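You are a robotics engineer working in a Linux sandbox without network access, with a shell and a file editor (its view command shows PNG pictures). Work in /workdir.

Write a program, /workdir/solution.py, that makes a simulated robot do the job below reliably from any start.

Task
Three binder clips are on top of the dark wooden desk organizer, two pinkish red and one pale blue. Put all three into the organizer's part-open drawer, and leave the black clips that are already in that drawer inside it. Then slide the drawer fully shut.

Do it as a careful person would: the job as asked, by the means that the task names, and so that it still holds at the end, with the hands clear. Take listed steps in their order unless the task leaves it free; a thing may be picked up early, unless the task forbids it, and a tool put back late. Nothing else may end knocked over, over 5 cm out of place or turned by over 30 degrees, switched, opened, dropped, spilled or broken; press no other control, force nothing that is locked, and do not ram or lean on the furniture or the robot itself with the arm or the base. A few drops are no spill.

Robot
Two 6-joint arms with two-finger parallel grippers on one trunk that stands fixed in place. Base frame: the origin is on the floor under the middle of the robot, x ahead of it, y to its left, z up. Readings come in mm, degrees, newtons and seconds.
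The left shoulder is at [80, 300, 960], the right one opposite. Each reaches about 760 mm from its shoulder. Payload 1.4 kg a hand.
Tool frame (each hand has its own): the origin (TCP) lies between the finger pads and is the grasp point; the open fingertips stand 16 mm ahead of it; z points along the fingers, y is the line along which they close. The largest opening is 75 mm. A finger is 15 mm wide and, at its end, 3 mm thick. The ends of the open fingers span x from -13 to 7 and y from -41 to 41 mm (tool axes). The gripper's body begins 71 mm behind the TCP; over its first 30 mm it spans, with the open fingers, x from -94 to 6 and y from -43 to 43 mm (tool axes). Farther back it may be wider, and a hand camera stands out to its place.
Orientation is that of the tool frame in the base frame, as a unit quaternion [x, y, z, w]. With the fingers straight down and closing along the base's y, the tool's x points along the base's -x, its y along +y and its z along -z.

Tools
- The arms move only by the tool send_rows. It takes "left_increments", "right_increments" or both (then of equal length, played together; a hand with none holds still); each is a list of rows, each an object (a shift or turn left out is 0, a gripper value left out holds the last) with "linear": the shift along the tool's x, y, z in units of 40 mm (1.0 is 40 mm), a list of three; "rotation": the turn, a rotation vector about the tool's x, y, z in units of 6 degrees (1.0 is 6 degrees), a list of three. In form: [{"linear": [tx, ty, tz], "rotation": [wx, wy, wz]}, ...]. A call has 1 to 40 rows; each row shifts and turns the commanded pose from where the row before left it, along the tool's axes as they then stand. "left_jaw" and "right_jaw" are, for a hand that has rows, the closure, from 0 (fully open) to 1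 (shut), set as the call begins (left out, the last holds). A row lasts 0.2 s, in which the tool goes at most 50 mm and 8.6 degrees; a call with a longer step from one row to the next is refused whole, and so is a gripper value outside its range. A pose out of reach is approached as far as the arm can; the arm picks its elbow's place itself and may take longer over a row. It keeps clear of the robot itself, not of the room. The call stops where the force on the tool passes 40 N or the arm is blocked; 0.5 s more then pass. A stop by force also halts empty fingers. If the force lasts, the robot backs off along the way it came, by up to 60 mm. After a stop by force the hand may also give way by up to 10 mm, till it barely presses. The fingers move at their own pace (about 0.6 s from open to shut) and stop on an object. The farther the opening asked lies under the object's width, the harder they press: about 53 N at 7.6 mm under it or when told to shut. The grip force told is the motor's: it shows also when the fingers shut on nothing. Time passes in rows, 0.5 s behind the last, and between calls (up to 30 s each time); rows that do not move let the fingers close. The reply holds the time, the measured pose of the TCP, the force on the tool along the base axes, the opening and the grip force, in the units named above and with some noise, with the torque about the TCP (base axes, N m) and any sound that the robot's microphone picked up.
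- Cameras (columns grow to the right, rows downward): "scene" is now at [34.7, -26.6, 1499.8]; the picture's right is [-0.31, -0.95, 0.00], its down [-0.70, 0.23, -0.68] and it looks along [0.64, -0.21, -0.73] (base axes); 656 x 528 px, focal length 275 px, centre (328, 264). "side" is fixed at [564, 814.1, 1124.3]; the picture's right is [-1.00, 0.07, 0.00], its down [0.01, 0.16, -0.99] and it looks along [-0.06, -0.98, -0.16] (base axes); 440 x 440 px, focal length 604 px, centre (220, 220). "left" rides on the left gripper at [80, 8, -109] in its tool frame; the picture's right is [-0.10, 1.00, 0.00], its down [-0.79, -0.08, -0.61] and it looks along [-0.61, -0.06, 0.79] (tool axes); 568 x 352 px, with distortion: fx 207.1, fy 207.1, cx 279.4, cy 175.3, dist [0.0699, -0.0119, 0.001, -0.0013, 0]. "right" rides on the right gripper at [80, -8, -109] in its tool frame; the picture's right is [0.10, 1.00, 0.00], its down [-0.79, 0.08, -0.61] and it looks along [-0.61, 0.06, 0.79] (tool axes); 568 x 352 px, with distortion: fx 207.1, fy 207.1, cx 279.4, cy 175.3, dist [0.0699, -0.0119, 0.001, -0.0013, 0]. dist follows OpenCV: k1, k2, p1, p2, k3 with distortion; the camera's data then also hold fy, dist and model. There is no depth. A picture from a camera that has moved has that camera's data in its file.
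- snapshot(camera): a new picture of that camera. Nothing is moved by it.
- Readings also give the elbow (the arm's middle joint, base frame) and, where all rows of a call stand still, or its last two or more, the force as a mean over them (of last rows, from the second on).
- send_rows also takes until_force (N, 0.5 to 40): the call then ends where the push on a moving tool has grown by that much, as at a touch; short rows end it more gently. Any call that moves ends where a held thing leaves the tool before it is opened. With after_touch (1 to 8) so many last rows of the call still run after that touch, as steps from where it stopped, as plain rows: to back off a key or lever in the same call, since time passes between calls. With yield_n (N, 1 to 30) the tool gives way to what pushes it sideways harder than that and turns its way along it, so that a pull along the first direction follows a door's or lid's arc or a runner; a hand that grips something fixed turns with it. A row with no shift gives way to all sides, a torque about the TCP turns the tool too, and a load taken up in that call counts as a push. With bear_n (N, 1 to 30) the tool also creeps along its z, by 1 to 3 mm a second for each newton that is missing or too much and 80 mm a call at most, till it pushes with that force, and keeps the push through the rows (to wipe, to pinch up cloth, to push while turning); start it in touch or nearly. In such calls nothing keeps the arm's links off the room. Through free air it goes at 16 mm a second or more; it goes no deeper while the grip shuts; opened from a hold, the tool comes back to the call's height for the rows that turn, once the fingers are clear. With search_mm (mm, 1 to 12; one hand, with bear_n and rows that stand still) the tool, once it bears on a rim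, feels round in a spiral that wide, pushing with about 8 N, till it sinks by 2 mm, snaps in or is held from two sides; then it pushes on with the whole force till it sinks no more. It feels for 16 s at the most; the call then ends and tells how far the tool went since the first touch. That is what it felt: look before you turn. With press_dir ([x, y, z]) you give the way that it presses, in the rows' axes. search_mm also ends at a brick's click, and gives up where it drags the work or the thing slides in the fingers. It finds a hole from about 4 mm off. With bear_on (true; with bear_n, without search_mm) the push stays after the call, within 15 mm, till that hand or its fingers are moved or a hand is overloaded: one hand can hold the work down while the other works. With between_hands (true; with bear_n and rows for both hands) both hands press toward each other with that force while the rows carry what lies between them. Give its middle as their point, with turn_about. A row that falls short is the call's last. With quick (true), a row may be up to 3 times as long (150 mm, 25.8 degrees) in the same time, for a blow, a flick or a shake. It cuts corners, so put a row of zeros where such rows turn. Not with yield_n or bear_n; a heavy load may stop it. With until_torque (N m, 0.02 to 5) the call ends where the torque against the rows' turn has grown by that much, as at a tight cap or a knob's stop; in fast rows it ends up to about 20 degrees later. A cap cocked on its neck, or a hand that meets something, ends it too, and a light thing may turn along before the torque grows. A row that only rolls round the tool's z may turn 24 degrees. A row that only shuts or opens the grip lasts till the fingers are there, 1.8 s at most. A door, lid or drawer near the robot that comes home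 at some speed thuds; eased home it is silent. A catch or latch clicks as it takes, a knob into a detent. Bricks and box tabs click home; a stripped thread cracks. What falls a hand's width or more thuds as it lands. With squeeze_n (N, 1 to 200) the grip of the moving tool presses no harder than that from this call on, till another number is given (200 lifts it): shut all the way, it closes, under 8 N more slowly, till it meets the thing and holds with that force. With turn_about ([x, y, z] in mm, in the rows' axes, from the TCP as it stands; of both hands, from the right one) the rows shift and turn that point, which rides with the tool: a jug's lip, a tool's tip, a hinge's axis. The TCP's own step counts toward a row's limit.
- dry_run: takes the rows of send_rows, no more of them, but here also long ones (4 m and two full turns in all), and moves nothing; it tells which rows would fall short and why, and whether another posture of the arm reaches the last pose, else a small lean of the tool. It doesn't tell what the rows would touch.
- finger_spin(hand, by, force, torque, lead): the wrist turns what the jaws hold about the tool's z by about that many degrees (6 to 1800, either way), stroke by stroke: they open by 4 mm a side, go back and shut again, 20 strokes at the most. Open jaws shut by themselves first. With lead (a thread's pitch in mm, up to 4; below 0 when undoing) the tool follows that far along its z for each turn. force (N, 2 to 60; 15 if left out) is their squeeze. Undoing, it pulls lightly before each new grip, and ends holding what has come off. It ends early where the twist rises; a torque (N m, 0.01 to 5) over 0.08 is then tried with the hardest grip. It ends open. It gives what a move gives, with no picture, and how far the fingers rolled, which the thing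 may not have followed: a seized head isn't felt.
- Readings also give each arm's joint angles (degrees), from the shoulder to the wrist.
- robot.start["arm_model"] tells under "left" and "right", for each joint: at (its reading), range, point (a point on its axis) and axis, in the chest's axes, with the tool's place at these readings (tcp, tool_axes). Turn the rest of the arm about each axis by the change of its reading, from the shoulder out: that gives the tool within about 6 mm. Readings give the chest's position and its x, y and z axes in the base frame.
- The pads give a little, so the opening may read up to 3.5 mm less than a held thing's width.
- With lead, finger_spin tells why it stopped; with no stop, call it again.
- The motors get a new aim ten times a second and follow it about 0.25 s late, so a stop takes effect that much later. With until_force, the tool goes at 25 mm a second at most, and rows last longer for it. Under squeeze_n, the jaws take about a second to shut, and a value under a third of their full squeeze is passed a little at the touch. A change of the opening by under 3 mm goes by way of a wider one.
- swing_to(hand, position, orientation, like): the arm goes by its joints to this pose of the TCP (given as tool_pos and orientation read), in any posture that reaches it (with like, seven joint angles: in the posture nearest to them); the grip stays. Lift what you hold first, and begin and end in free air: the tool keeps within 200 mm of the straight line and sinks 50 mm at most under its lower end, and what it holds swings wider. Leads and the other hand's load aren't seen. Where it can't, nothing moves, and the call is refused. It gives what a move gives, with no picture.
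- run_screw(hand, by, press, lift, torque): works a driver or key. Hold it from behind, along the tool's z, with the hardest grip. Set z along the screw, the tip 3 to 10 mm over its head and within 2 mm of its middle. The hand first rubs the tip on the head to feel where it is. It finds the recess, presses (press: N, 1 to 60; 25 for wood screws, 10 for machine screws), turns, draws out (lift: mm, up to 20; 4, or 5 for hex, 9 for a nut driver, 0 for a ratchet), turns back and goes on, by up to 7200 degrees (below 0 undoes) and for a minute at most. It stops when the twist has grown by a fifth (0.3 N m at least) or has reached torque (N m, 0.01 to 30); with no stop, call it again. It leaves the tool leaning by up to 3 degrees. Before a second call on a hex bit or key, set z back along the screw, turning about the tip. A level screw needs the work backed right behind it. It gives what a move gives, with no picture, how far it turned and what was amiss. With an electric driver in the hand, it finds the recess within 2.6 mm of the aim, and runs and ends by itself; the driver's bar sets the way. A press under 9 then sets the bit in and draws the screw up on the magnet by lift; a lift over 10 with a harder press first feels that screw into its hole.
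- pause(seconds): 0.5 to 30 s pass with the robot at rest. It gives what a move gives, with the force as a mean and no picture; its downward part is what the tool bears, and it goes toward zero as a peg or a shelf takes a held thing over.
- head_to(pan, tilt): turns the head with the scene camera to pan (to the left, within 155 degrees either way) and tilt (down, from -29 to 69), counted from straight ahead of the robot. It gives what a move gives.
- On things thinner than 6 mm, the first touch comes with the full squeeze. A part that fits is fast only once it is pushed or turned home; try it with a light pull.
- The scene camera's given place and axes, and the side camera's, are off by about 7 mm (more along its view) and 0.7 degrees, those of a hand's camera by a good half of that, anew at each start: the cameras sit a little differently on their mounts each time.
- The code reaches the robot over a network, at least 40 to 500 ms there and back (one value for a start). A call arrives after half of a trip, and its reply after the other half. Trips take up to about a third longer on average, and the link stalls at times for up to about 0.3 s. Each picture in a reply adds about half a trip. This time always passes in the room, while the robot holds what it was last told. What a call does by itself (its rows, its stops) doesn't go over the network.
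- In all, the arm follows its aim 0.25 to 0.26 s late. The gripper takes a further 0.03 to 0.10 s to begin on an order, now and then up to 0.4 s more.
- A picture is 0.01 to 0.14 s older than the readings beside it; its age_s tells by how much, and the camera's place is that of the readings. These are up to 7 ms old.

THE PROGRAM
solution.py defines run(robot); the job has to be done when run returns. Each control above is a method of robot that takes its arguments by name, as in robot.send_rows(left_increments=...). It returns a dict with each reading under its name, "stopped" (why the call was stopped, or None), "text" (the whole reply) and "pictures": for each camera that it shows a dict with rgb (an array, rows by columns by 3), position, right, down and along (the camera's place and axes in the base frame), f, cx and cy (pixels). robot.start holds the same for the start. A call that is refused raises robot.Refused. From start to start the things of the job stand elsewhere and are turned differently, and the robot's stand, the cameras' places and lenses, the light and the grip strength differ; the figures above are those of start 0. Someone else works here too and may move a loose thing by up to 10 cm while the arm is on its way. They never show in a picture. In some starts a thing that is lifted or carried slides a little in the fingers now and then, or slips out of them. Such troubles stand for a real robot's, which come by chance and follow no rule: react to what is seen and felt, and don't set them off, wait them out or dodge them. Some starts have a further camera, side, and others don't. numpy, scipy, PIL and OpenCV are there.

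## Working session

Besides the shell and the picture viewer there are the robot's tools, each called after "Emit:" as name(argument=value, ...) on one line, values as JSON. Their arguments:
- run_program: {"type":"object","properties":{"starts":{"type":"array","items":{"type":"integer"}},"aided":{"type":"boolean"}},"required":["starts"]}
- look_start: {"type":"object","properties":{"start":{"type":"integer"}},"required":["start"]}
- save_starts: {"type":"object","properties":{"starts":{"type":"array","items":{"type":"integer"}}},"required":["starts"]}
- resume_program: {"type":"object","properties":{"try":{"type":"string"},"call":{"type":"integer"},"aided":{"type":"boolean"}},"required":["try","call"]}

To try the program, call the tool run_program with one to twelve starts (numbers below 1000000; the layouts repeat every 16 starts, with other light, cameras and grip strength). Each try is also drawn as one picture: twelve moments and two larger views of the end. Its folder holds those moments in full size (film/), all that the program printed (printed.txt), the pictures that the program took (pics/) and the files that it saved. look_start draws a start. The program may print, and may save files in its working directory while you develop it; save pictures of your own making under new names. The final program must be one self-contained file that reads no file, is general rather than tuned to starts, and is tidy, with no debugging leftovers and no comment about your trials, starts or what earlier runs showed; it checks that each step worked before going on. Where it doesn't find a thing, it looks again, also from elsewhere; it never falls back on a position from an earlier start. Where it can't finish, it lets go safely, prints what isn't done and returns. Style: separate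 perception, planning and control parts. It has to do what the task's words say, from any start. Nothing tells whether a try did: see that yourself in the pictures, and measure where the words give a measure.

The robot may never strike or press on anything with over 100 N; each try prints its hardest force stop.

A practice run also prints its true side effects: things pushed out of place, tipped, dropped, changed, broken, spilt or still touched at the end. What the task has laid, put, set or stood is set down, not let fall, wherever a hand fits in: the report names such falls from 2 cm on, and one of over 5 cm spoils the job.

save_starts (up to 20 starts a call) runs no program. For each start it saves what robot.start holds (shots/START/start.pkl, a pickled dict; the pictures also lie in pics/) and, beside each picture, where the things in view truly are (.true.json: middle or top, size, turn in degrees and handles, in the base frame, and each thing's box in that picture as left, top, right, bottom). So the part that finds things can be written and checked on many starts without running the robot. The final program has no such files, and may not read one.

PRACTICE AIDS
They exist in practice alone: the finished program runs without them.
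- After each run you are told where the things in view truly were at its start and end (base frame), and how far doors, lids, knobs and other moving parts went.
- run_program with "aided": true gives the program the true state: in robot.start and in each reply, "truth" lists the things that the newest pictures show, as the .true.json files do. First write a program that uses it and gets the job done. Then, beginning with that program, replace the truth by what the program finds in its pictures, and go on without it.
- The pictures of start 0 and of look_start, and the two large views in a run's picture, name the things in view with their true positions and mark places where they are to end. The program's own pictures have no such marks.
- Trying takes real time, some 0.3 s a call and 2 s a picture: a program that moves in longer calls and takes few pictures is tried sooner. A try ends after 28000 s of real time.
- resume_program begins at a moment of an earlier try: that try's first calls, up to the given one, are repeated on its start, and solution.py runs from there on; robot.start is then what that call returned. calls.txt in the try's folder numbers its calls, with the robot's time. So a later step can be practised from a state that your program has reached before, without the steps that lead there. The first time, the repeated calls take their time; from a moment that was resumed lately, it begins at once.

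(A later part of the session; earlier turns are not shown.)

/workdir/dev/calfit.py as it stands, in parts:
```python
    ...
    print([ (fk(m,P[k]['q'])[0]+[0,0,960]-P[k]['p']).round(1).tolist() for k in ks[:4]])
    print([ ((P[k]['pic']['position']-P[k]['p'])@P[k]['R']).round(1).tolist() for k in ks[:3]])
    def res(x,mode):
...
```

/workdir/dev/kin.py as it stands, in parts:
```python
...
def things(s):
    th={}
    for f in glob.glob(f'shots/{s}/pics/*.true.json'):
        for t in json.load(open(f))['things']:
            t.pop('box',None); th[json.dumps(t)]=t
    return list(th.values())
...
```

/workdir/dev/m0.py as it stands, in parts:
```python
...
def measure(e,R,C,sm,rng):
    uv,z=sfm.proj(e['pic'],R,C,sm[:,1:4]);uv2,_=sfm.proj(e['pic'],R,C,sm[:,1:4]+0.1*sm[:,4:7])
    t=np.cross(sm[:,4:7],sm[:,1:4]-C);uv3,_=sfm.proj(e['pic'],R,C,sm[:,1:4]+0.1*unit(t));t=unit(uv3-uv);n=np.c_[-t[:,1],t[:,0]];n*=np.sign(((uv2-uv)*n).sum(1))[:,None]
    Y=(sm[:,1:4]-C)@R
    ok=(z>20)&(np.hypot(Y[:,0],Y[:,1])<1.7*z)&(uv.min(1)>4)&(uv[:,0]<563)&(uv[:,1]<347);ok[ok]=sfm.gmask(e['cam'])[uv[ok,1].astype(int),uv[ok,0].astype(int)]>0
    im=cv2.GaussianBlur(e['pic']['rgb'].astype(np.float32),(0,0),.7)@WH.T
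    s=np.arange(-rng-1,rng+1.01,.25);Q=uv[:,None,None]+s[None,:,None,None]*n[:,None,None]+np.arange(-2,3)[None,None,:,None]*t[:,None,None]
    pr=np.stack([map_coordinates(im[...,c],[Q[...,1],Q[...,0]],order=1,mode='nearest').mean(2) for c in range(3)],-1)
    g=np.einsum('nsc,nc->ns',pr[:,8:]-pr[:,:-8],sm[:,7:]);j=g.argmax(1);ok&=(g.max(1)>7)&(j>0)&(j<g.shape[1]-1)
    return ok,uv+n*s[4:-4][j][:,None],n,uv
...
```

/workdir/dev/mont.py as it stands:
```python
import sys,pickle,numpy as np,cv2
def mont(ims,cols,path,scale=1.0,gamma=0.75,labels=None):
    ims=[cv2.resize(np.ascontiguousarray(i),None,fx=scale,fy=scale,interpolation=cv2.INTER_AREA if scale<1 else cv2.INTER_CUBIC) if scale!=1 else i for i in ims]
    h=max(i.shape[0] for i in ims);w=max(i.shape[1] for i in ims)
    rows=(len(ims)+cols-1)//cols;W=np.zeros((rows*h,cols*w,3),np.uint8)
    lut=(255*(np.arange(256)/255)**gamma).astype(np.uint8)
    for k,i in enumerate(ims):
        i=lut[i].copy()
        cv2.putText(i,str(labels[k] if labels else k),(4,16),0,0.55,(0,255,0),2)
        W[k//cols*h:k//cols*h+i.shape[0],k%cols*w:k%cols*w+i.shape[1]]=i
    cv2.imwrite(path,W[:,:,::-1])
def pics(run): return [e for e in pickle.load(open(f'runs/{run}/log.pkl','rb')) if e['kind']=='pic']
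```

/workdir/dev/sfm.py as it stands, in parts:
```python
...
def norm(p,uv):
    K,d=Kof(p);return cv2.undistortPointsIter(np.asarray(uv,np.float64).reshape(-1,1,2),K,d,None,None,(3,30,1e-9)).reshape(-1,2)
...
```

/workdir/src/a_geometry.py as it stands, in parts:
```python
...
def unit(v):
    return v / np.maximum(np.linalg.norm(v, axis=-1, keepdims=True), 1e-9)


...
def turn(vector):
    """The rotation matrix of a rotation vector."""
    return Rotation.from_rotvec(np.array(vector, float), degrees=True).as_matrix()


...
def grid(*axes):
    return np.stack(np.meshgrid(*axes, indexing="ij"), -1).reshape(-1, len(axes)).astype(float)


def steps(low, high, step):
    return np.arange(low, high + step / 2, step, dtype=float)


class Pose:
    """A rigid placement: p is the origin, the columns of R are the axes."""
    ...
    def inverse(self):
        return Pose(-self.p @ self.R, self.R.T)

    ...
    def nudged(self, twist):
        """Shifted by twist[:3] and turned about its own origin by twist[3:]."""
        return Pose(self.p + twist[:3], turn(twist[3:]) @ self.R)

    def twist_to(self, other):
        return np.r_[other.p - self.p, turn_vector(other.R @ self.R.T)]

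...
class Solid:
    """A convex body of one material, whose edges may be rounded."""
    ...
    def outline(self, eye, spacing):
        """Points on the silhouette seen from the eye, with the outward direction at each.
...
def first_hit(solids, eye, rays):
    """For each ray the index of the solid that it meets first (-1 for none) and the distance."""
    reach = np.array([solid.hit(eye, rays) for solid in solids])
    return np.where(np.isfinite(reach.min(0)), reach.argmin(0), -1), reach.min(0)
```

View /workdir/v/a.png

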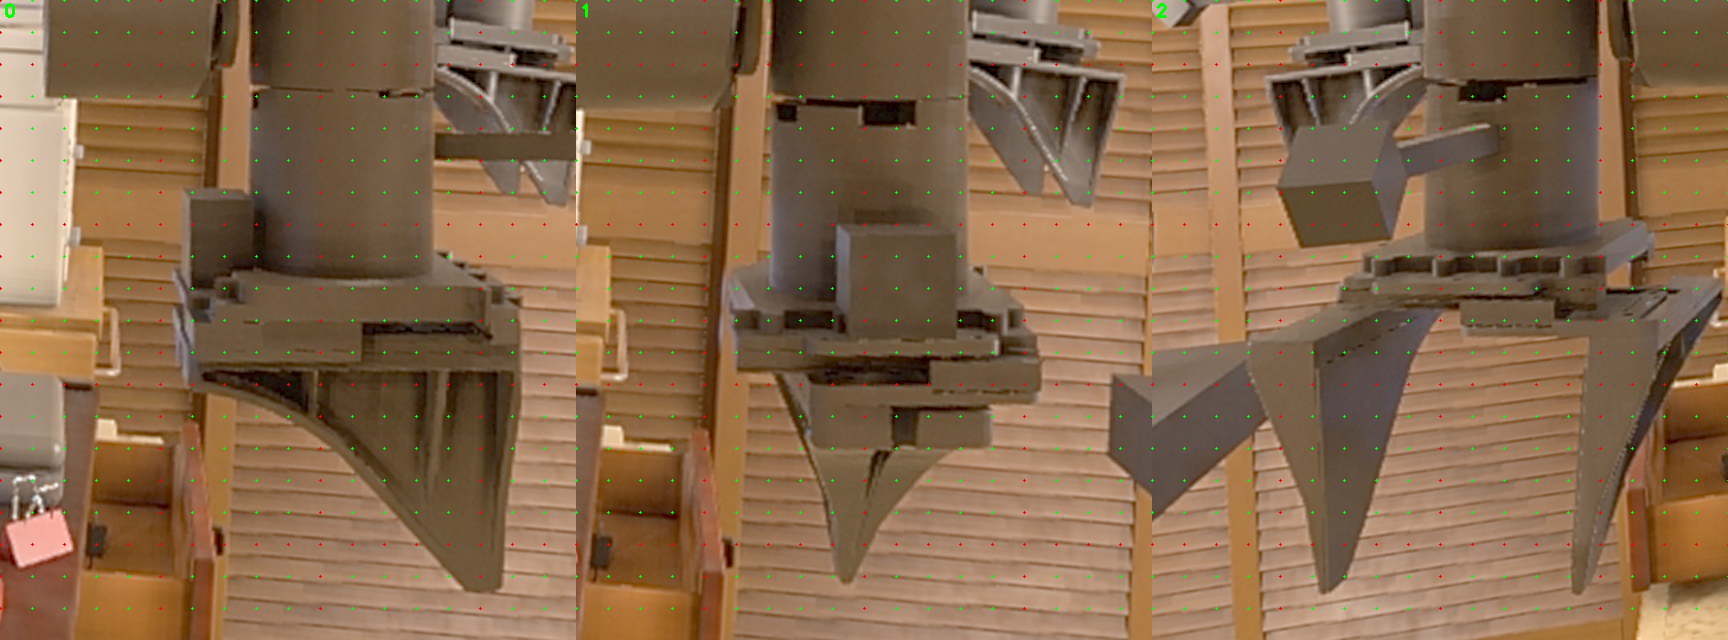

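```bash
cd /workdir; cat > src/b_models.py <<'E'
# ======================================================================================
# Models: the shapes of the organizer, the clips and the hand
# ======================================================================================

COLOURS = {"dark": (55, 33, 28), "front": (105, 38, 18), "inner": (70, 36, 9), "desk": (170, 125, 70),
           "black": (22, 16, 10), "label": (220, 190, 140), "behind": (160, 110, 55),
           "red": (150, 35, 28), "blue": (42, 62, 110), "grey": (75, 65, 58)}

TOP_X, TOP_Y = 95.0, 317.5
DESK_Z = -90.0
FRONT_X, FRONT_Z = -89.5, (-79.5, -13.0)
DRAWER_Y, DRAWER_HALF = -150.0, 128.5
DRAWER_X = (-69.0, 63.0)
FLOOR_Z, WALL_Z = -74.0, -29.0
DRAWER_TRAVEL = 110.0


def drawer_front(y, part):
    return [Solid.box((FRONT_X, FRONT_X + 13.5), (y - 141, y + 141), FRONT_Z, "front", 3.5, part),
            Solid.box((FRONT_X - 0.8, FRONT_X + 1), (y - 23, y + 23), (-39.5, -21.5), "black", 0, part),
            Solid.box((FRONT_X - 1.1, FRONT_X), (y - 17.2, y + 17.2), (-36, -26), "label", 0, part),
            Solid.box((-102.3, FRONT_X + 3), (y - 5.3, y + 5.3), (-59.5, -42), "black", 2.5, part)]


def organizer_solids():
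    """The organizer on its desk; the parts "drawer" are given as they lie when it is shut."""
    left, right = DRAWER_Y + DRAWER_HALF, DRAWER_Y - DRAWER_HALF
    length, low = (FRONT_X + 13, DRAWER_X[1] + 6), FLOOR_Z - 5
    return [Solid.box((-TOP_X, TOP_X), (-TOP_Y, TOP_Y), (-12.5, 0), "dark", 3.9),
            Solid.box((-91.5, 91.5), (TOP_Y - 12, TOP_Y), (-2, 6.3), "dark", 3.5),
            Solid.box((-91.5, 91.5), (-TOP_Y, 12 - TOP_Y), (-2, 6.3), "dark", 3.5),
            Solid.box((-85, 85), (-6, 305), (DESK_Z, -9), "dark"),
            Solid.box((-85, 85), (-305, -294), (DESK_Z, -9), "dark"),
            Solid.box((-85, 85), (-305, 0), (DESK_Z, -81), "dark"),
            Solid.box((75, 85), (-305, 0), (DESK_Z, -9), "inner"),
            *drawer_front(-DRAWER_Y, "body"),
            *drawer_front(DRAWER_Y, "drawer"),
            Solid.box(length, (left, left + 6), (low, WALL_Z), "inner", 0, "drawer"),
            Solid.box(length, (right - 6, right), (low, WALL_Z), "inner", 0, "drawer"),
            Solid.box((length[0], DRAWER_X[0]), (right, left), (low, WALL_Z), "inner", 0, "drawer"),
            Solid.box(length, (right, left), (low, FLOOR_Z), "inner", 0, "drawer"),
            Solid.box((-165, 400), (-330, 900), (DESK_Z - 30, DESK_Z), "desk")]


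ORGANIZER = organizer_solids()

FINGER_Z = np.array([16.0, 0, -10, -29, -41, -47, -57, -68])
FINGER_FAR_X = np.array([-5.0, -17, -25, -41, -56, -72, -90, -90])
FINGER_THICKNESS = np.array([3.0, 6, 8, 12, 16, 18, 23, 24])
FINGER_NEAR_X = 6.5
OPEN_GAP = 75.0


def finger_solid(side, gap, first, last):
    """The stretch of a finger between two of its sections."""
    return Solid([(x, side * (gap / 2 + y), FINGER_Z[k]) for k in (first, last)
                  for x in (FINGER_FAR_X[k], FINGER_NEAR_X) for y in (0, FINGER_THICKNESS[k])],
                 "grey", part="hand")


def hand_solids(gap):
    """The hand in the tool's frame."""
    return [finger_solid(side, gap, *span) for side in (-1, 1) for span in ((0, 3), (3, 7))] + [
        Solid.box((-94, 7), (-43, 43), (-86, -62), "grey", part="hand"),
        Solid.box((-94, -15), (-29, 29), (-190, -86), "grey", part="hand")]


E
cat > src/c_vision.py <<'E'
# ======================================================================================
# Perception: fitting the models' outlines to pictures
# ======================================================================================

TINT_AXES = np.array([[0.33, 0.33, 0.33], [1.0, -1.0, 0.0], [0.4, 0.4, -0.8]], np.float32)


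class View:
    """A picture with its lens; stated is the camera's place as the robot reads it (base frame)."""

    def __init__(self, picture):
        self.rgb = np.asarray(picture["rgb"], np.float32)
        self.size = np.array(self.rgb.shape[1::-1])
        self.focal = np.array([picture["f"], picture.get("fy", picture["f"])], float)
        self.centre = np.array([picture["cx"], picture["cy"]], float) - 0.5
        self.dist = np.array(picture.get("dist", np.zeros(5)), float)
        u, _, v = np.linalg.svd(np.array([picture[axis] for axis in ("right", "down", "along")]).T)
        self.stated = Pose(picture["position"], u @ v)
        self.tint = self.blurred(0.7)
        self.free = np.ones(self.rgb.shape[:2], np.uint8)
        self.pose = None

    def blurred(self, sigma):
        return cv2.GaussianBlur(self.rgb, (0, 0), sigma) @ TINT_AXES.T

    def project(self, points):
        """Pixels of points given in the camera's frame."""
        flat = np.clip(points[..., :2] / np.maximum(points[..., 2:], 1.0), -1.8, 1.8)
        x, y = flat[..., 0], flat[..., 1]
        r2 = x * x + y * y
        k1, k2, p1, p2 = self.dist[:4]
        grow = 1 + k1 * r2 + k2 * r2 * r2
        return np.stack([x * grow + 2 * p1 * x * y + p2 * (r2 + 2 * x * x),
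                         y * grow + 2 * p2 * x * y + p1 * (r2 + 2 * y * y)], -1) * self.focal + self.centre

    def rays(self, pixels):
        """Directions through the pixels, in the organizer's frame."""
        flat = cv2.undistortPoints(((pixels - self.centre) / self.focal).reshape(-1, 1, 2).astype(float),
                                   np.eye(3), self.dist).reshape(-1, 2)
        return unit(np.c_[flat, np.ones(len(flat))]) @ self.pose.R.T

    def pixels(self, points):
        """Pixels of points given in the organizer's frame."""
        return self.project(self.pose.inverse()(points))

    def shows(self, pixels, border=2):
        """Which pixels lie in the picture and aren't covered."""
        inside = ((pixels >= border) & (pixels <= self.size - 1 - border)).all(-1)
        return inside & (self.nearest(self.free, pixels) > 0)

    def nearest(self, image, pixels):
        at = np.clip(np.rint(pixels).astype(int), 0, self.size - 1)
        return image[at[..., 1], at[..., 0]]

    def sample(self, image, pixels):
        where = [pixels[..., 1], pixels[..., 0]]
        return np.stack([map_coordinates(image[..., c], where, order=1, mode="nearest") for c in range(3)], -1)

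    def silhouette(self, solids):
        """The mask of solids given in the camera's frame."""
        mask = np.zeros(self.rgb.shape[:2], np.uint8)
        for solid in solids:
            ends = solid.corners[solid.edges[:, :2]]
            points = np.linspace(ends[:, 0], ends[:, 1], 7).reshape(-1, 3)
            points = points[points[:, 2] > 5]
            if len(points) > 2:
                cv2.fillConvexPoly(mask, cv2.convexHull(np.rint(self.project(points) * 8).astype(np.int32)), 1, shift=3)
        return mask

    def cover(self, solids, margin):
        """Takes what the solids (camera's frame) hide out of use."""
        grown = cv2.dilate(self.silhouette(solids), np.ones((2 * margin + 1,) * 2, np.uint8))
        self.free &= 1 - grown


@dataclass
class Marks:
    """Points on a model's visible outline, with the change of tint that is to be seen there."""
    parts: np.ndarray
    points: np.ndarray
    pixels: np.ndarray
    normals: np.ndarray
    contrast: np.ndarray

    def __getitem__(self, keep):
        return Marks(*(values[keep] for values in vars(self).values()))

    def __len__(self):
        return len(self.parts)

    def carried(self, poses):
        """The points in the camera's frame when the parts stand at the poses."""
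        points = np.zeros_like(self.points)
        for part, pose in poses.items():
            points[self.parts == part] = pose(self.points[self.parts == part])
        return points


def outline_marks(view, solids, poses, spacing=4.5, only=None):
    """The marks of the solids whose parts stand at the poses (camera's frame)."""
    eye = np.zeros(3)
    placed = [solid.placed(poses[solid.part]) for solid in solids]
    pieces = [(k, *solid.outline(eye, spacing / view.focal[0])) for k, solid in enumerate(placed)
              if solid.material != "desk" and (only is None or solid.part in only)]
    owner = np.concatenate([np.full(len(points), k) for k, points, _ in pieces])
    points, outward = (np.vstack([piece[k] for piece in pieces]) for k in (1, 2))
    distance = np.linalg.norm(points, axis=1)
    aside = outward * (distance[:, None] * 1.6 / view.focal[0] + 0.5)
    inner, _ = first_hit(placed, eye, unit(points - aside))
    outer, _ = first_hit(placed, eye, unit(points + aside))
    _, beyond = first_hit(placed, eye, unit(points + 0.4 * aside))
    colours = np.array([COLOURS[solid.material] for solid in placed] + [COLOURS["behind"]], float)
    contrast = (colours[outer] - colours[owner]) @ TINT_AXES.T
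    pixels = view.project(points)
    along = unit(view.project(points + 0.1 * unit(np.cross(outward, points))) - pixels)
    normals = along[:, ::-1] * [1, -1]
    normals *= np.sign(((view.project(points + 0.1 * outward) - pixels) * normals).sum(1))[:, None]
    parts = np.array([solid.part for solid in solids])[owner]
    for part, pose in poses.items():
        points[parts == part] = pose.inverse()(points[parts == part])
    against_clutter = (outer < 0) & (parts == "body") & (points[:, 1] < -30)
    keep = (inner == owner) & (beyond > 0.97 * distance - 3) & contrast.any(1) & ~against_clutter
    return Marks(parts, points, pixels, normals, unit(contrast))[keep & (distance > 25)]


def edge_strengths(view, marks, offsets):
    """The change of tint across each mark at each offset (a quarter pixel apart) along its normal."""
    wide = np.r_[offsets[0] - np.arange(4, 0, -1) / 4, offsets, offsets[-1] + np.arange(1, 5) / 4]
    sideways = np.array([-1.5, 0, 1.5])[:, None] * (marks.normals[:, ::-1] * [1, -1])[:, None, None]
    spots = marks.pixels[:, None, None] + wide[:, None, None] * marks.normals[:, None, None] + sideways
    profile = view.sample(view.tint, spots).mean(2)
    return profile[:, 8:] - profile[:, :-8]


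def edge_offsets(view, marks, reach):
    """How far along its normal the picture has each mark's edge, and whether it has one."""
    offsets = steps(-reach, reach, 0.25)
    change = edge_strengths(view, marks, offsets)
    strength = np.einsum("nsc,nc->ns", change, marks.contrast)
    strength = np.where(strength > 0.45 * np.linalg.norm(change, axis=2), strength, 0)
    peaks = np.zeros_like(strength)
    middle = strength[:, 1:-1]
    peaks[:, 1:-1] = middle * (middle >= strength[:, :-2]) * (middle > strength[:, 2:])
    best = (np.sqrt(peaks) * (1 - 0.5 * (offsets / reach) ** 2)).argmax(1)
    return offsets[best], peaks[np.arange(len(best)), best] > 5


@dataclass
class Fit:
    x: np.ndarray
    cov: np.ndarray
    marks: Marks
    matched: np.ndarray

    def support(self, part=None):
        """The share of the marks (of one part) that lie on an edge."""
        hits = self.matched if part is None else self.matched[self.marks.parts == part]
        return hits.sum() / max(len(hits), 12)


def fit_outline(view, solids, place, mean, cov, x=None, reaches=(6, 4, 2.5, 2), **marking):
    """Refines the numbers x for which place(x) gives the parts' poses in the camera's frame."""
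    x = np.array(mean if x is None else x, float)
    prior = np.linalg.inv(cov)
    for reach in reaches:
        marks = outline_marks(view, solids, place(x), **marking)
        marks = marks[view.shows(marks.pixels, 4)]
        if not len(marks):
            return Fit(x, cov, marks, np.zeros(0, bool))
        offsets, found = edge_offsets(view, marks, reach)
        slopes = np.array([((view.project(marks.carried(place(x + nudge))) - marks.pixels) * marks.normals).sum(1)
                           for nudge in 0.01 * np.eye(len(x))]).T / 0.01
        change = np.zeros(len(x))
        for scale in reach * np.array([1, 0.6, 0.4, 0.3, 0.3, 0.3]):
            weights = found / (1 + ((offsets - slopes @ change) / scale) ** 2) ** 2 / 1.2 ** 2
            information = slopes.T @ (slopes * weights[:, None]) + prior
            change = np.linalg.solve(information, slopes.T @ (weights * offsets) + prior @ (mean - x))
        x = x + change
    return Fit(x, np.linalg.inv(information), marks, found & (np.abs(offsets - slopes @ change) < 1.0))


def best_placements(view, marks, rotations, shifts, blur, count):
    """Indices of the placements of the marks (camera's frame) under which they best meet edges."""
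    tint, scores, middles = view.blurred(blur), [], []
    for k in range(0, len(shifts), 2000):
        pixels = view.project(marks.points @ rotations[k:k + 2000].transpose(0, 2, 1) + shifts[k:k + 2000, None])
        across = 1.5 * blur * marks.normals
        change = view.nearest(tint, pixels + across) - view.nearest(tint, pixels - across)
        strength = np.tanh((change * marks.contrast).sum(-1) / 25)
        scores.append((strength * view.shows(pixels)).sum(1))
        middles.append(pixels[:, ::max(1, len(marks) // 8)])
    scores, middles, best = np.concatenate(scores), np.concatenate(middles), []
    for _ in range(count):
        best.append(scores.argmax())
        scores[np.abs(middles - middles[best[-1]]).max((1, 2)) < 3 * blur] = -np.inf
    return best


def slid(opening):
    return Pose((-opening, 0, 0))


def organizer_parts(body, opening):
    return {"body": body, "drawer": body @ slid(opening)}


def find_opening(view, body):
    """How far the drawer stands open, roughly, when the organizer is at body in the camera's frame."""
    def score(opening):
        marks = outline_marks(view, ORGANIZER, organizer_parts(body, opening), only=["drawer"])
        marks = marks[view.shows(marks.pixels) & (marks.points[:, 0] < FRONT_X + 15)]
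        return edge_offsets(view, marks, 1.5)[1].mean() if len(marks) > 15 else 0.0
    return max(steps(0, DRAWER_TRAVEL, 3), key=score)


def find_organizer(view):
    """Searches a picture of the head camera; gives the organizer's pose (base frame), the drawer's
    opening and the fit's support."""
    camera = view.stated.inverse()

    def pose(x):
        return Pose(x[:3], turn(UP * x[3]))

    def place(x):
        return organizer_parts(camera @ pose(x).nudged(np.r_[0, 0, 0, x[5:], 0]), x[4])

    marks = outline_marks(view, ORGANIZER, place(np.array([700, 0, 850, 0, 50, 0, 0.0])), 3, only=["body"])
    guesses = grid(steps(480, 940, 7), steps(-400, 400, 9), (780, 820, 860, 900), steps(-21, 21, 3))
    rotations = camera.R @ Rotation.from_euler("z", guesses[:, 3], degrees=True).as_matrix()
    spread = np.diag(np.array([40, 40, 40, 5, 15, 0.7, 0.7]) ** 2.0)
    fits = []
    for k in best_placements(view, marks[::2], rotations, camera(guesses[:, :3]), 1.5, 8):
        x = np.r_[guesses[k], 50, 0, 0]
        x = fit_outline(view, ORGANIZER, place, x, spread, reaches=(5, 4, 3, 2), spacing=2.5, only=["body"]).x
        x[4] = find_opening(view, place(x)["body"])
        fits.append(fit_outline(view, ORGANIZER, place, x, spread, reaches=(3, 2, 2), spacing=2.5))
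    best = max(fits, key=Fit.support)
    view.pose = place(best.x)["body"].inverse()
    return pose(best.x), best.x[4], best.support()


E
cat > dev/lib.py <<'E'
import sys,glob,pickle,json,time; sys.path.insert(0,'/workdir/dev')
exec(''.join(open(f).read() for f in sorted(glob.glob('/workdir/src/*.py'))))
from mont import mont,pics
from kin import things
np.set_printoptions(precision=2,suppress=True,linewidth=170)
def start(s): return pickle.load(open(f'/workdir/shots/{s}/start.pkl','rb'))
def true_org(s):
    t=[t for t in things(s%16) if 'top' in t][0]['top'];return Pose(np.array([655,-23,840.])+np.array(t)-[568,-171,766],turn([0,0,-1.6]))
def draw(view,fit=None,sc=1.5,pts=None):
    im=cv2.resize(view.rgb.astype(np.uint8),None,fx=sc,fy=sc,interpolation=cv2.INTER_CUBIC)
    if fit is not None:
        for a,o in zip(fit.marks.pixels,fit.matched): cv2.circle(im,tuple(((a+.5)*sc*4-2).astype(int)),4,(0,255,0) if o else (255,0,255),-1,cv2.LINE_AA,2)
    for a in ([] if pts is None else pts): cv2.circle(im,tuple(((a+.5)*sc*4-2).astype(int)),4,(0,255,255),-1,cv2.LINE_AA,2)
    return im
E
cat > /tmp/t.py <<'E'
exec(open('dev/lib.py').read())
for s in range(16):
    t=time.time();v=View(start(s)['pictures']['scene']);p,o,sup=find_organizer(v)
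    print(s,true_org(s).twist_to(p),round(o,1),round(sup,2),round(time.time()-t,1))
E
python3 /tmp/t.py
```

```text
0 [  4.39  -0.77 -24.58   0.     0.     0.49] 79.9 0.57 27.3
1 [ -0.24 -10.89  -5.64   0.     0.     0.14] 80.2 0.59 25.0
2 [-8.89 11.02  2.78  0.    0.    0.58] 80.1 0.5 30.2
3 [ 1.54 -3.57  7.16  0.    0.   -0.17] 80.4 0.6 28.6
4 [ -5.41  -0.85 -18.4    0.     0.     0.12] 80.4 0.48 27.4
5 [-6.37  6.49 -2.79  0.    0.    0.04] 78.5 0.59 24.3
6 [26.89 -4.6  -6.2   0.    0.    0.87] 82.0 0.52 28.9
7 [ 3.41 -1.19 -8.91  0.    0.    0.87] 80.9 0.58 28.0
8 [-1.4  -1.97 14.09  0.    0.    0.35] 77.7 0.51 26.4
9 [  2.12 -13.69  -6.81   0.     0.     0.92] 81.3 0.58 30.4
10 [ -3.17   2.59 -15.18   0.     0.     0.03] 81.0 0.69 27.5
11 [  9.    -3.29 -18.06   0.     0.     0.71] 83.0 0.7 23.3
12 [ 8.51  3.11  0.12  0.    0.   -0.06] 80.1 0.48 25.0
13 [ 4.38 -4.96  7.15  0.    0.   -0.78] 77.8 0.52 25.5
14 [-2.11 -8.44 -3.65  0.    0.    0.67] 86.6 0.58 31.1
15 [ 7.73 20.53 -3.79  0.    0.    1.6 ] 83.1 0.75 30.3
```

```bash
cd /workdir; cat > /tmp/t.py <<'E'
exec(open('dev/lib.py').read())
def finger_marks(view,hand,gap=75):
    S=[finger_solid(s,gap,0,3) for s in(-1,1)]
    return outline_marks(view,S,{'hand':hand},2.5)
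ims=[]
for s,h in ((5,'left'),(0,'right'),(2,'left')):
    st=start(s);v=View(st['pictures'][h]);tool=Pose(st[h+'_tool_pos'],Rotation.from_quat(st[h+'_orientation']).as_matrix())
    hand=v.stated.inverse()@tool;print(hand.inverse().p)
    m=finger_marks(v,hand);G=grid(steps(-8,8,.5),steps(-8,8,.5),steps(-10,10,1))
    px=v.project(hand(m.points)+G[:,None]);t=v.blurred(1.)
    sc=np.tanh(np.linalg.norm(v.nearest(t,px+1.5*m.normals)-v.nearest(t,px-1.5*m.normals),axis=-1)/30).mean(1)
    k=sc.argmax();print(G[k],sc[k])
    ims.append(draw(v,None,5,px[k])[120*5:225*5,170*5:400*5])
mont(ims,1,'v/a.png')
E
python3 /tmp/t.py
```

```text
[  79.55    7.73 -109.19]
[0.5 0.5 5. ] 0.5495001
[  80.53   -7.96 -109.19]
[-2.  1.  1.] 0.52810764
[  80.2     7.76 -109.37]
[-1.  0. -4.] 0.52587384
```

View /workdir/v/a.png

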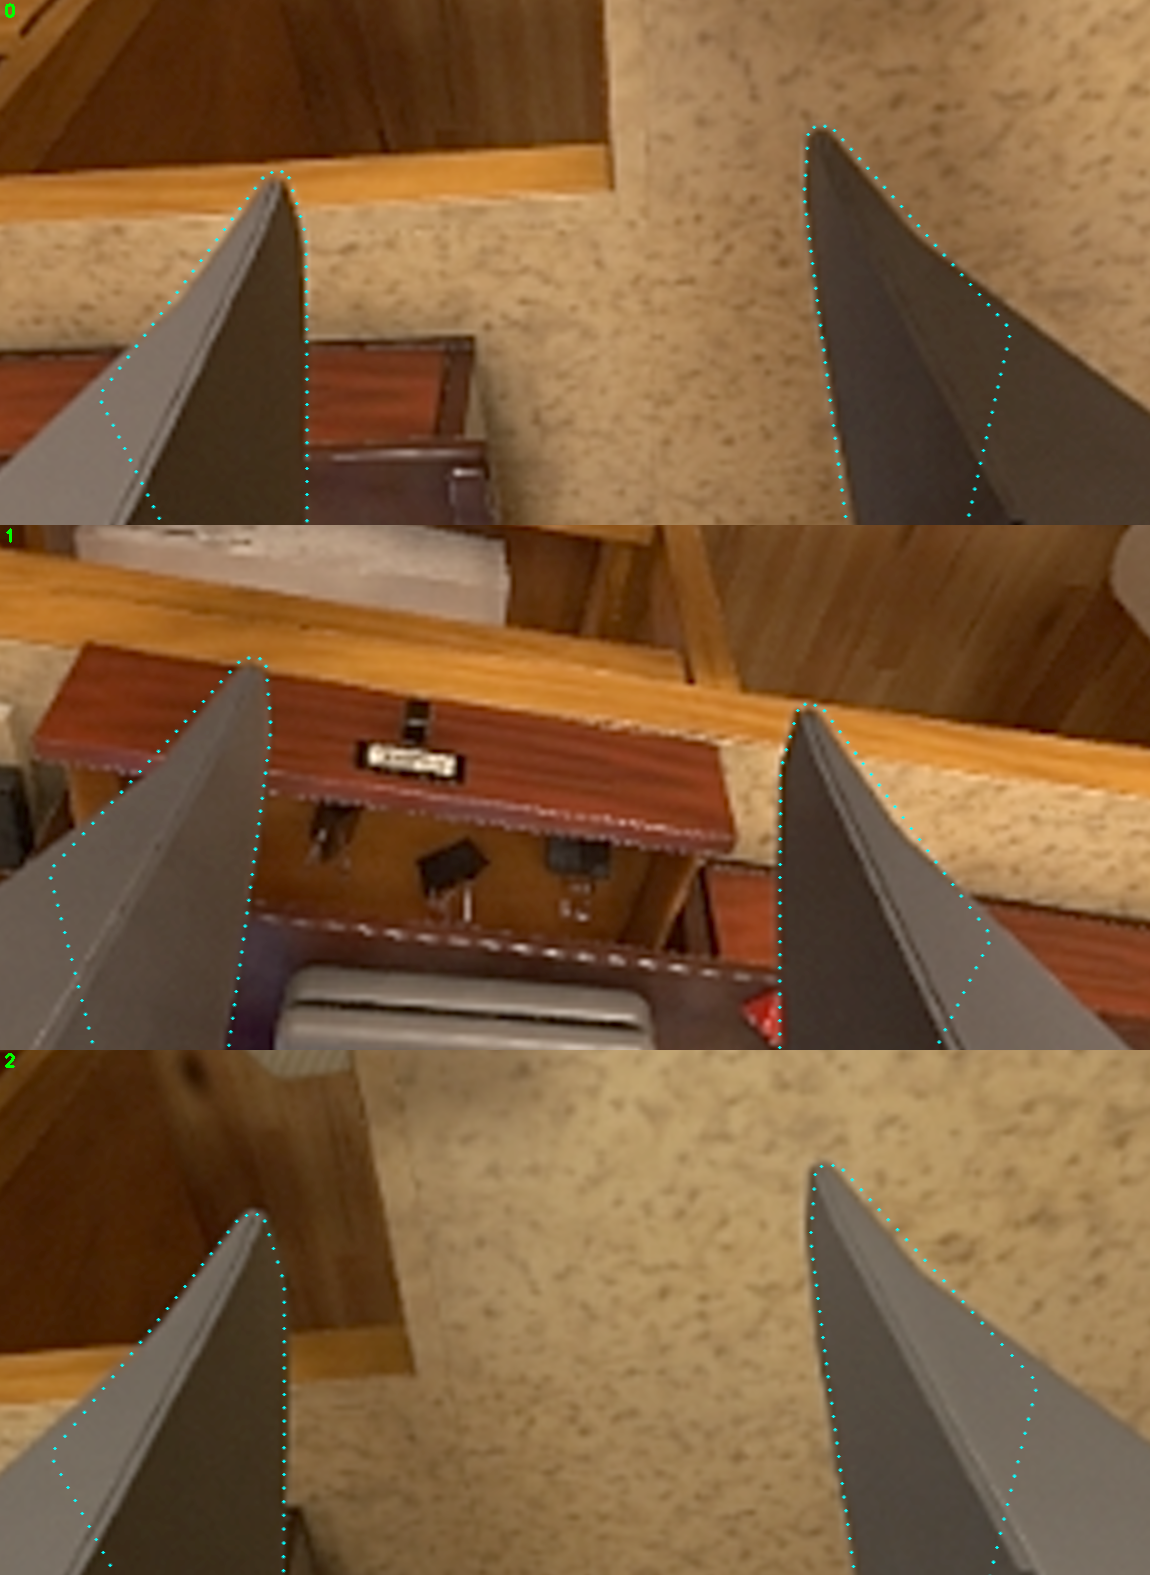

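```bash
cd /workdir; cat > /tmp/t.py <<'E'
exec(open('dev/lib.py').read())
from scipy.optimize import least_squares
def solids(d):
    z=[16,d[0],-35];xn=[d[1],d[2],d[3]];xf=[d[4],d[5],d[6]];t=[d[7],d[8],d[9]]
    return [Solid([(x,s*(37.5+y),z[k]) for k in sp for x in(xf[k],xn[k]) for y in(0,t[k])],'grey',part='hand') for s in(-1,1) for sp in((0,1),(1,2))]
def curve(d):
    z=[16,d[0],-35];xn=[d[1],d[2],d[3]];xf=[d[4],d[5],d[6]];t=[d[7],d[8],d[9]];P=[];T=[]
    for s in(-1,1):
        pl=np.array([(xn[2],s*(37.5+t[2]),z[2]),(xn[1],s*(37.5+t[1]),z[1]),(xn[0],s*(37.5+t[0]),16),(xn[0],s*37.5,16),(xf[0],s*37.5,16),(xf[1],s*37.5,z[1]),(xf[2],s*37.5,z[2])])
        for a,b,n in zip(pl,pl[1:],(12,12,2,4,10,8)):
            P+=list(a+(np.arange(n)[:,None]+.5)/n*(b-a));T+=[unit(b-a)]*n
    return np.array(P),np.array(T)
d=np.array([-11,5.5,6.5,6.5,-5,-26,-47,2.5,5.7,13.5]);d0=d.copy();V=[]
for s in range(16):
  for h in('left','right'):
    st=start(s);v=View(st['pictures'][h]);tool=Pose(st[h+'_tool_pos'],Rotation.from_quat(st[h+'_orientation']).as_matrix())
    hand=v.stated.inverse()@tool;P,T=curve(d);px=v.project(hand(P));n=unit(v.project(hand(P+.1*T))-px)[:,::-1]*[1,-1]
    G=grid(steps(-10,10,1),steps(-10,10,1),steps(-14,14,2));q=v.project(hand(P)+G[:,None]);t=v.blurred(1.)
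    sc=np.tanh(np.linalg.norm(v.nearest(t,q+1.5*n)-v.nearest(t,q-1.5*n),axis=-1)/30).mean(1)
    V.append([v,hand,np.r_[G[sc.argmax()],0,0,0],n])
print(np.array([v[1].inverse().p for v in V[:8]]))
for it in range(3):
    P,T=curve(d);M=[]
    for v,hand,g,n in V:
        px=v.project(hand.nudged(g)(P));m=Marks(np.zeros(len(P)),P,px,n,P);o=steps(-2,2,.25);e=np.linalg.norm(edge_strengths(v,m,o),axis=2);j=e.argmax(1)
        M.append((px+n*o[j][:,None],(e.max(1)>12)&(j>0)&(j<16)))
    def res(x):
        P,_=curve(x[:10]);G=x[10:].reshape(-1,6)
        return np.r_[np.concatenate([((v.project(hand.nudged(g)(P))-q)*n).sum(1)*ok for (v,hand,_,n),g,(q,ok) in zip(V,G,M)]),(x[:10]-d0)/1.5,(G/[8,8,10,1,1,1]).ravel()]
    s=least_squares(res,np.r_[d,np.ravel([v[2] for v in V])],loss='soft_l1',f_scale=.5,max_nfev=8);d=s.x[:10];G=s.x[10:].reshape(-1,6)
    for v,g in zip(V,G): v[2]=g
    print(d,np.median(abs(s.fun[s.fun!=0])),G.mean(0),G.std(0))
print(G[:2],abs(G).max(0))
E
python3 /tmp/t.py
```

```text
[[  80.58    7.75 -108.99]
 [  80.53   -7.96 -109.19]
 [  79.54    7.57 -109.5 ]
 [  79.83   -8.27 -109.45]
 [  80.2     7.76 -109.37]
 [  80.6    -8.15 -109.34]
 [  79.46    8.11 -109.08]
 [  79.57   -8.11 -109.55]]
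[-13.06   5.43   7.09   8.43  -6.82 -29.98 -42.16   2.42   6.04  13.57] 0.1633718204107799 [ 0.27  0.14 -2.54 -0.04  0.18 -0.03] [2.46 2.8  5.   0.32 0.39 0.37]
[-13.89   5.23   7.67   9.    -7.44 -29.86 -41.95   2.7    5.9   13.24] 0.15601647606301852 [ 0.3   0.24 -2.46 -0.06  0.13 -0.  ] [2.45 2.84 4.99 0.38 0.47 0.36]
[-14.07   5.2    7.79   9.02  -7.55 -29.93 -41.99   2.75   5.85  13.17] 0.18855724334909638 [ 0.29  0.25 -2.46 -0.07  0.14 -0.02] [2.43 2.85 4.98 0.4  0.47 0.36]
[[ 0.17 -3.5   0.09  0.24 -0.5  -0.22]
 [-2.33  0.52  0.32 -0.57  0.48 -0.12]] [ 6.77  6.48 12.29  0.86  1.28  0.63]
```

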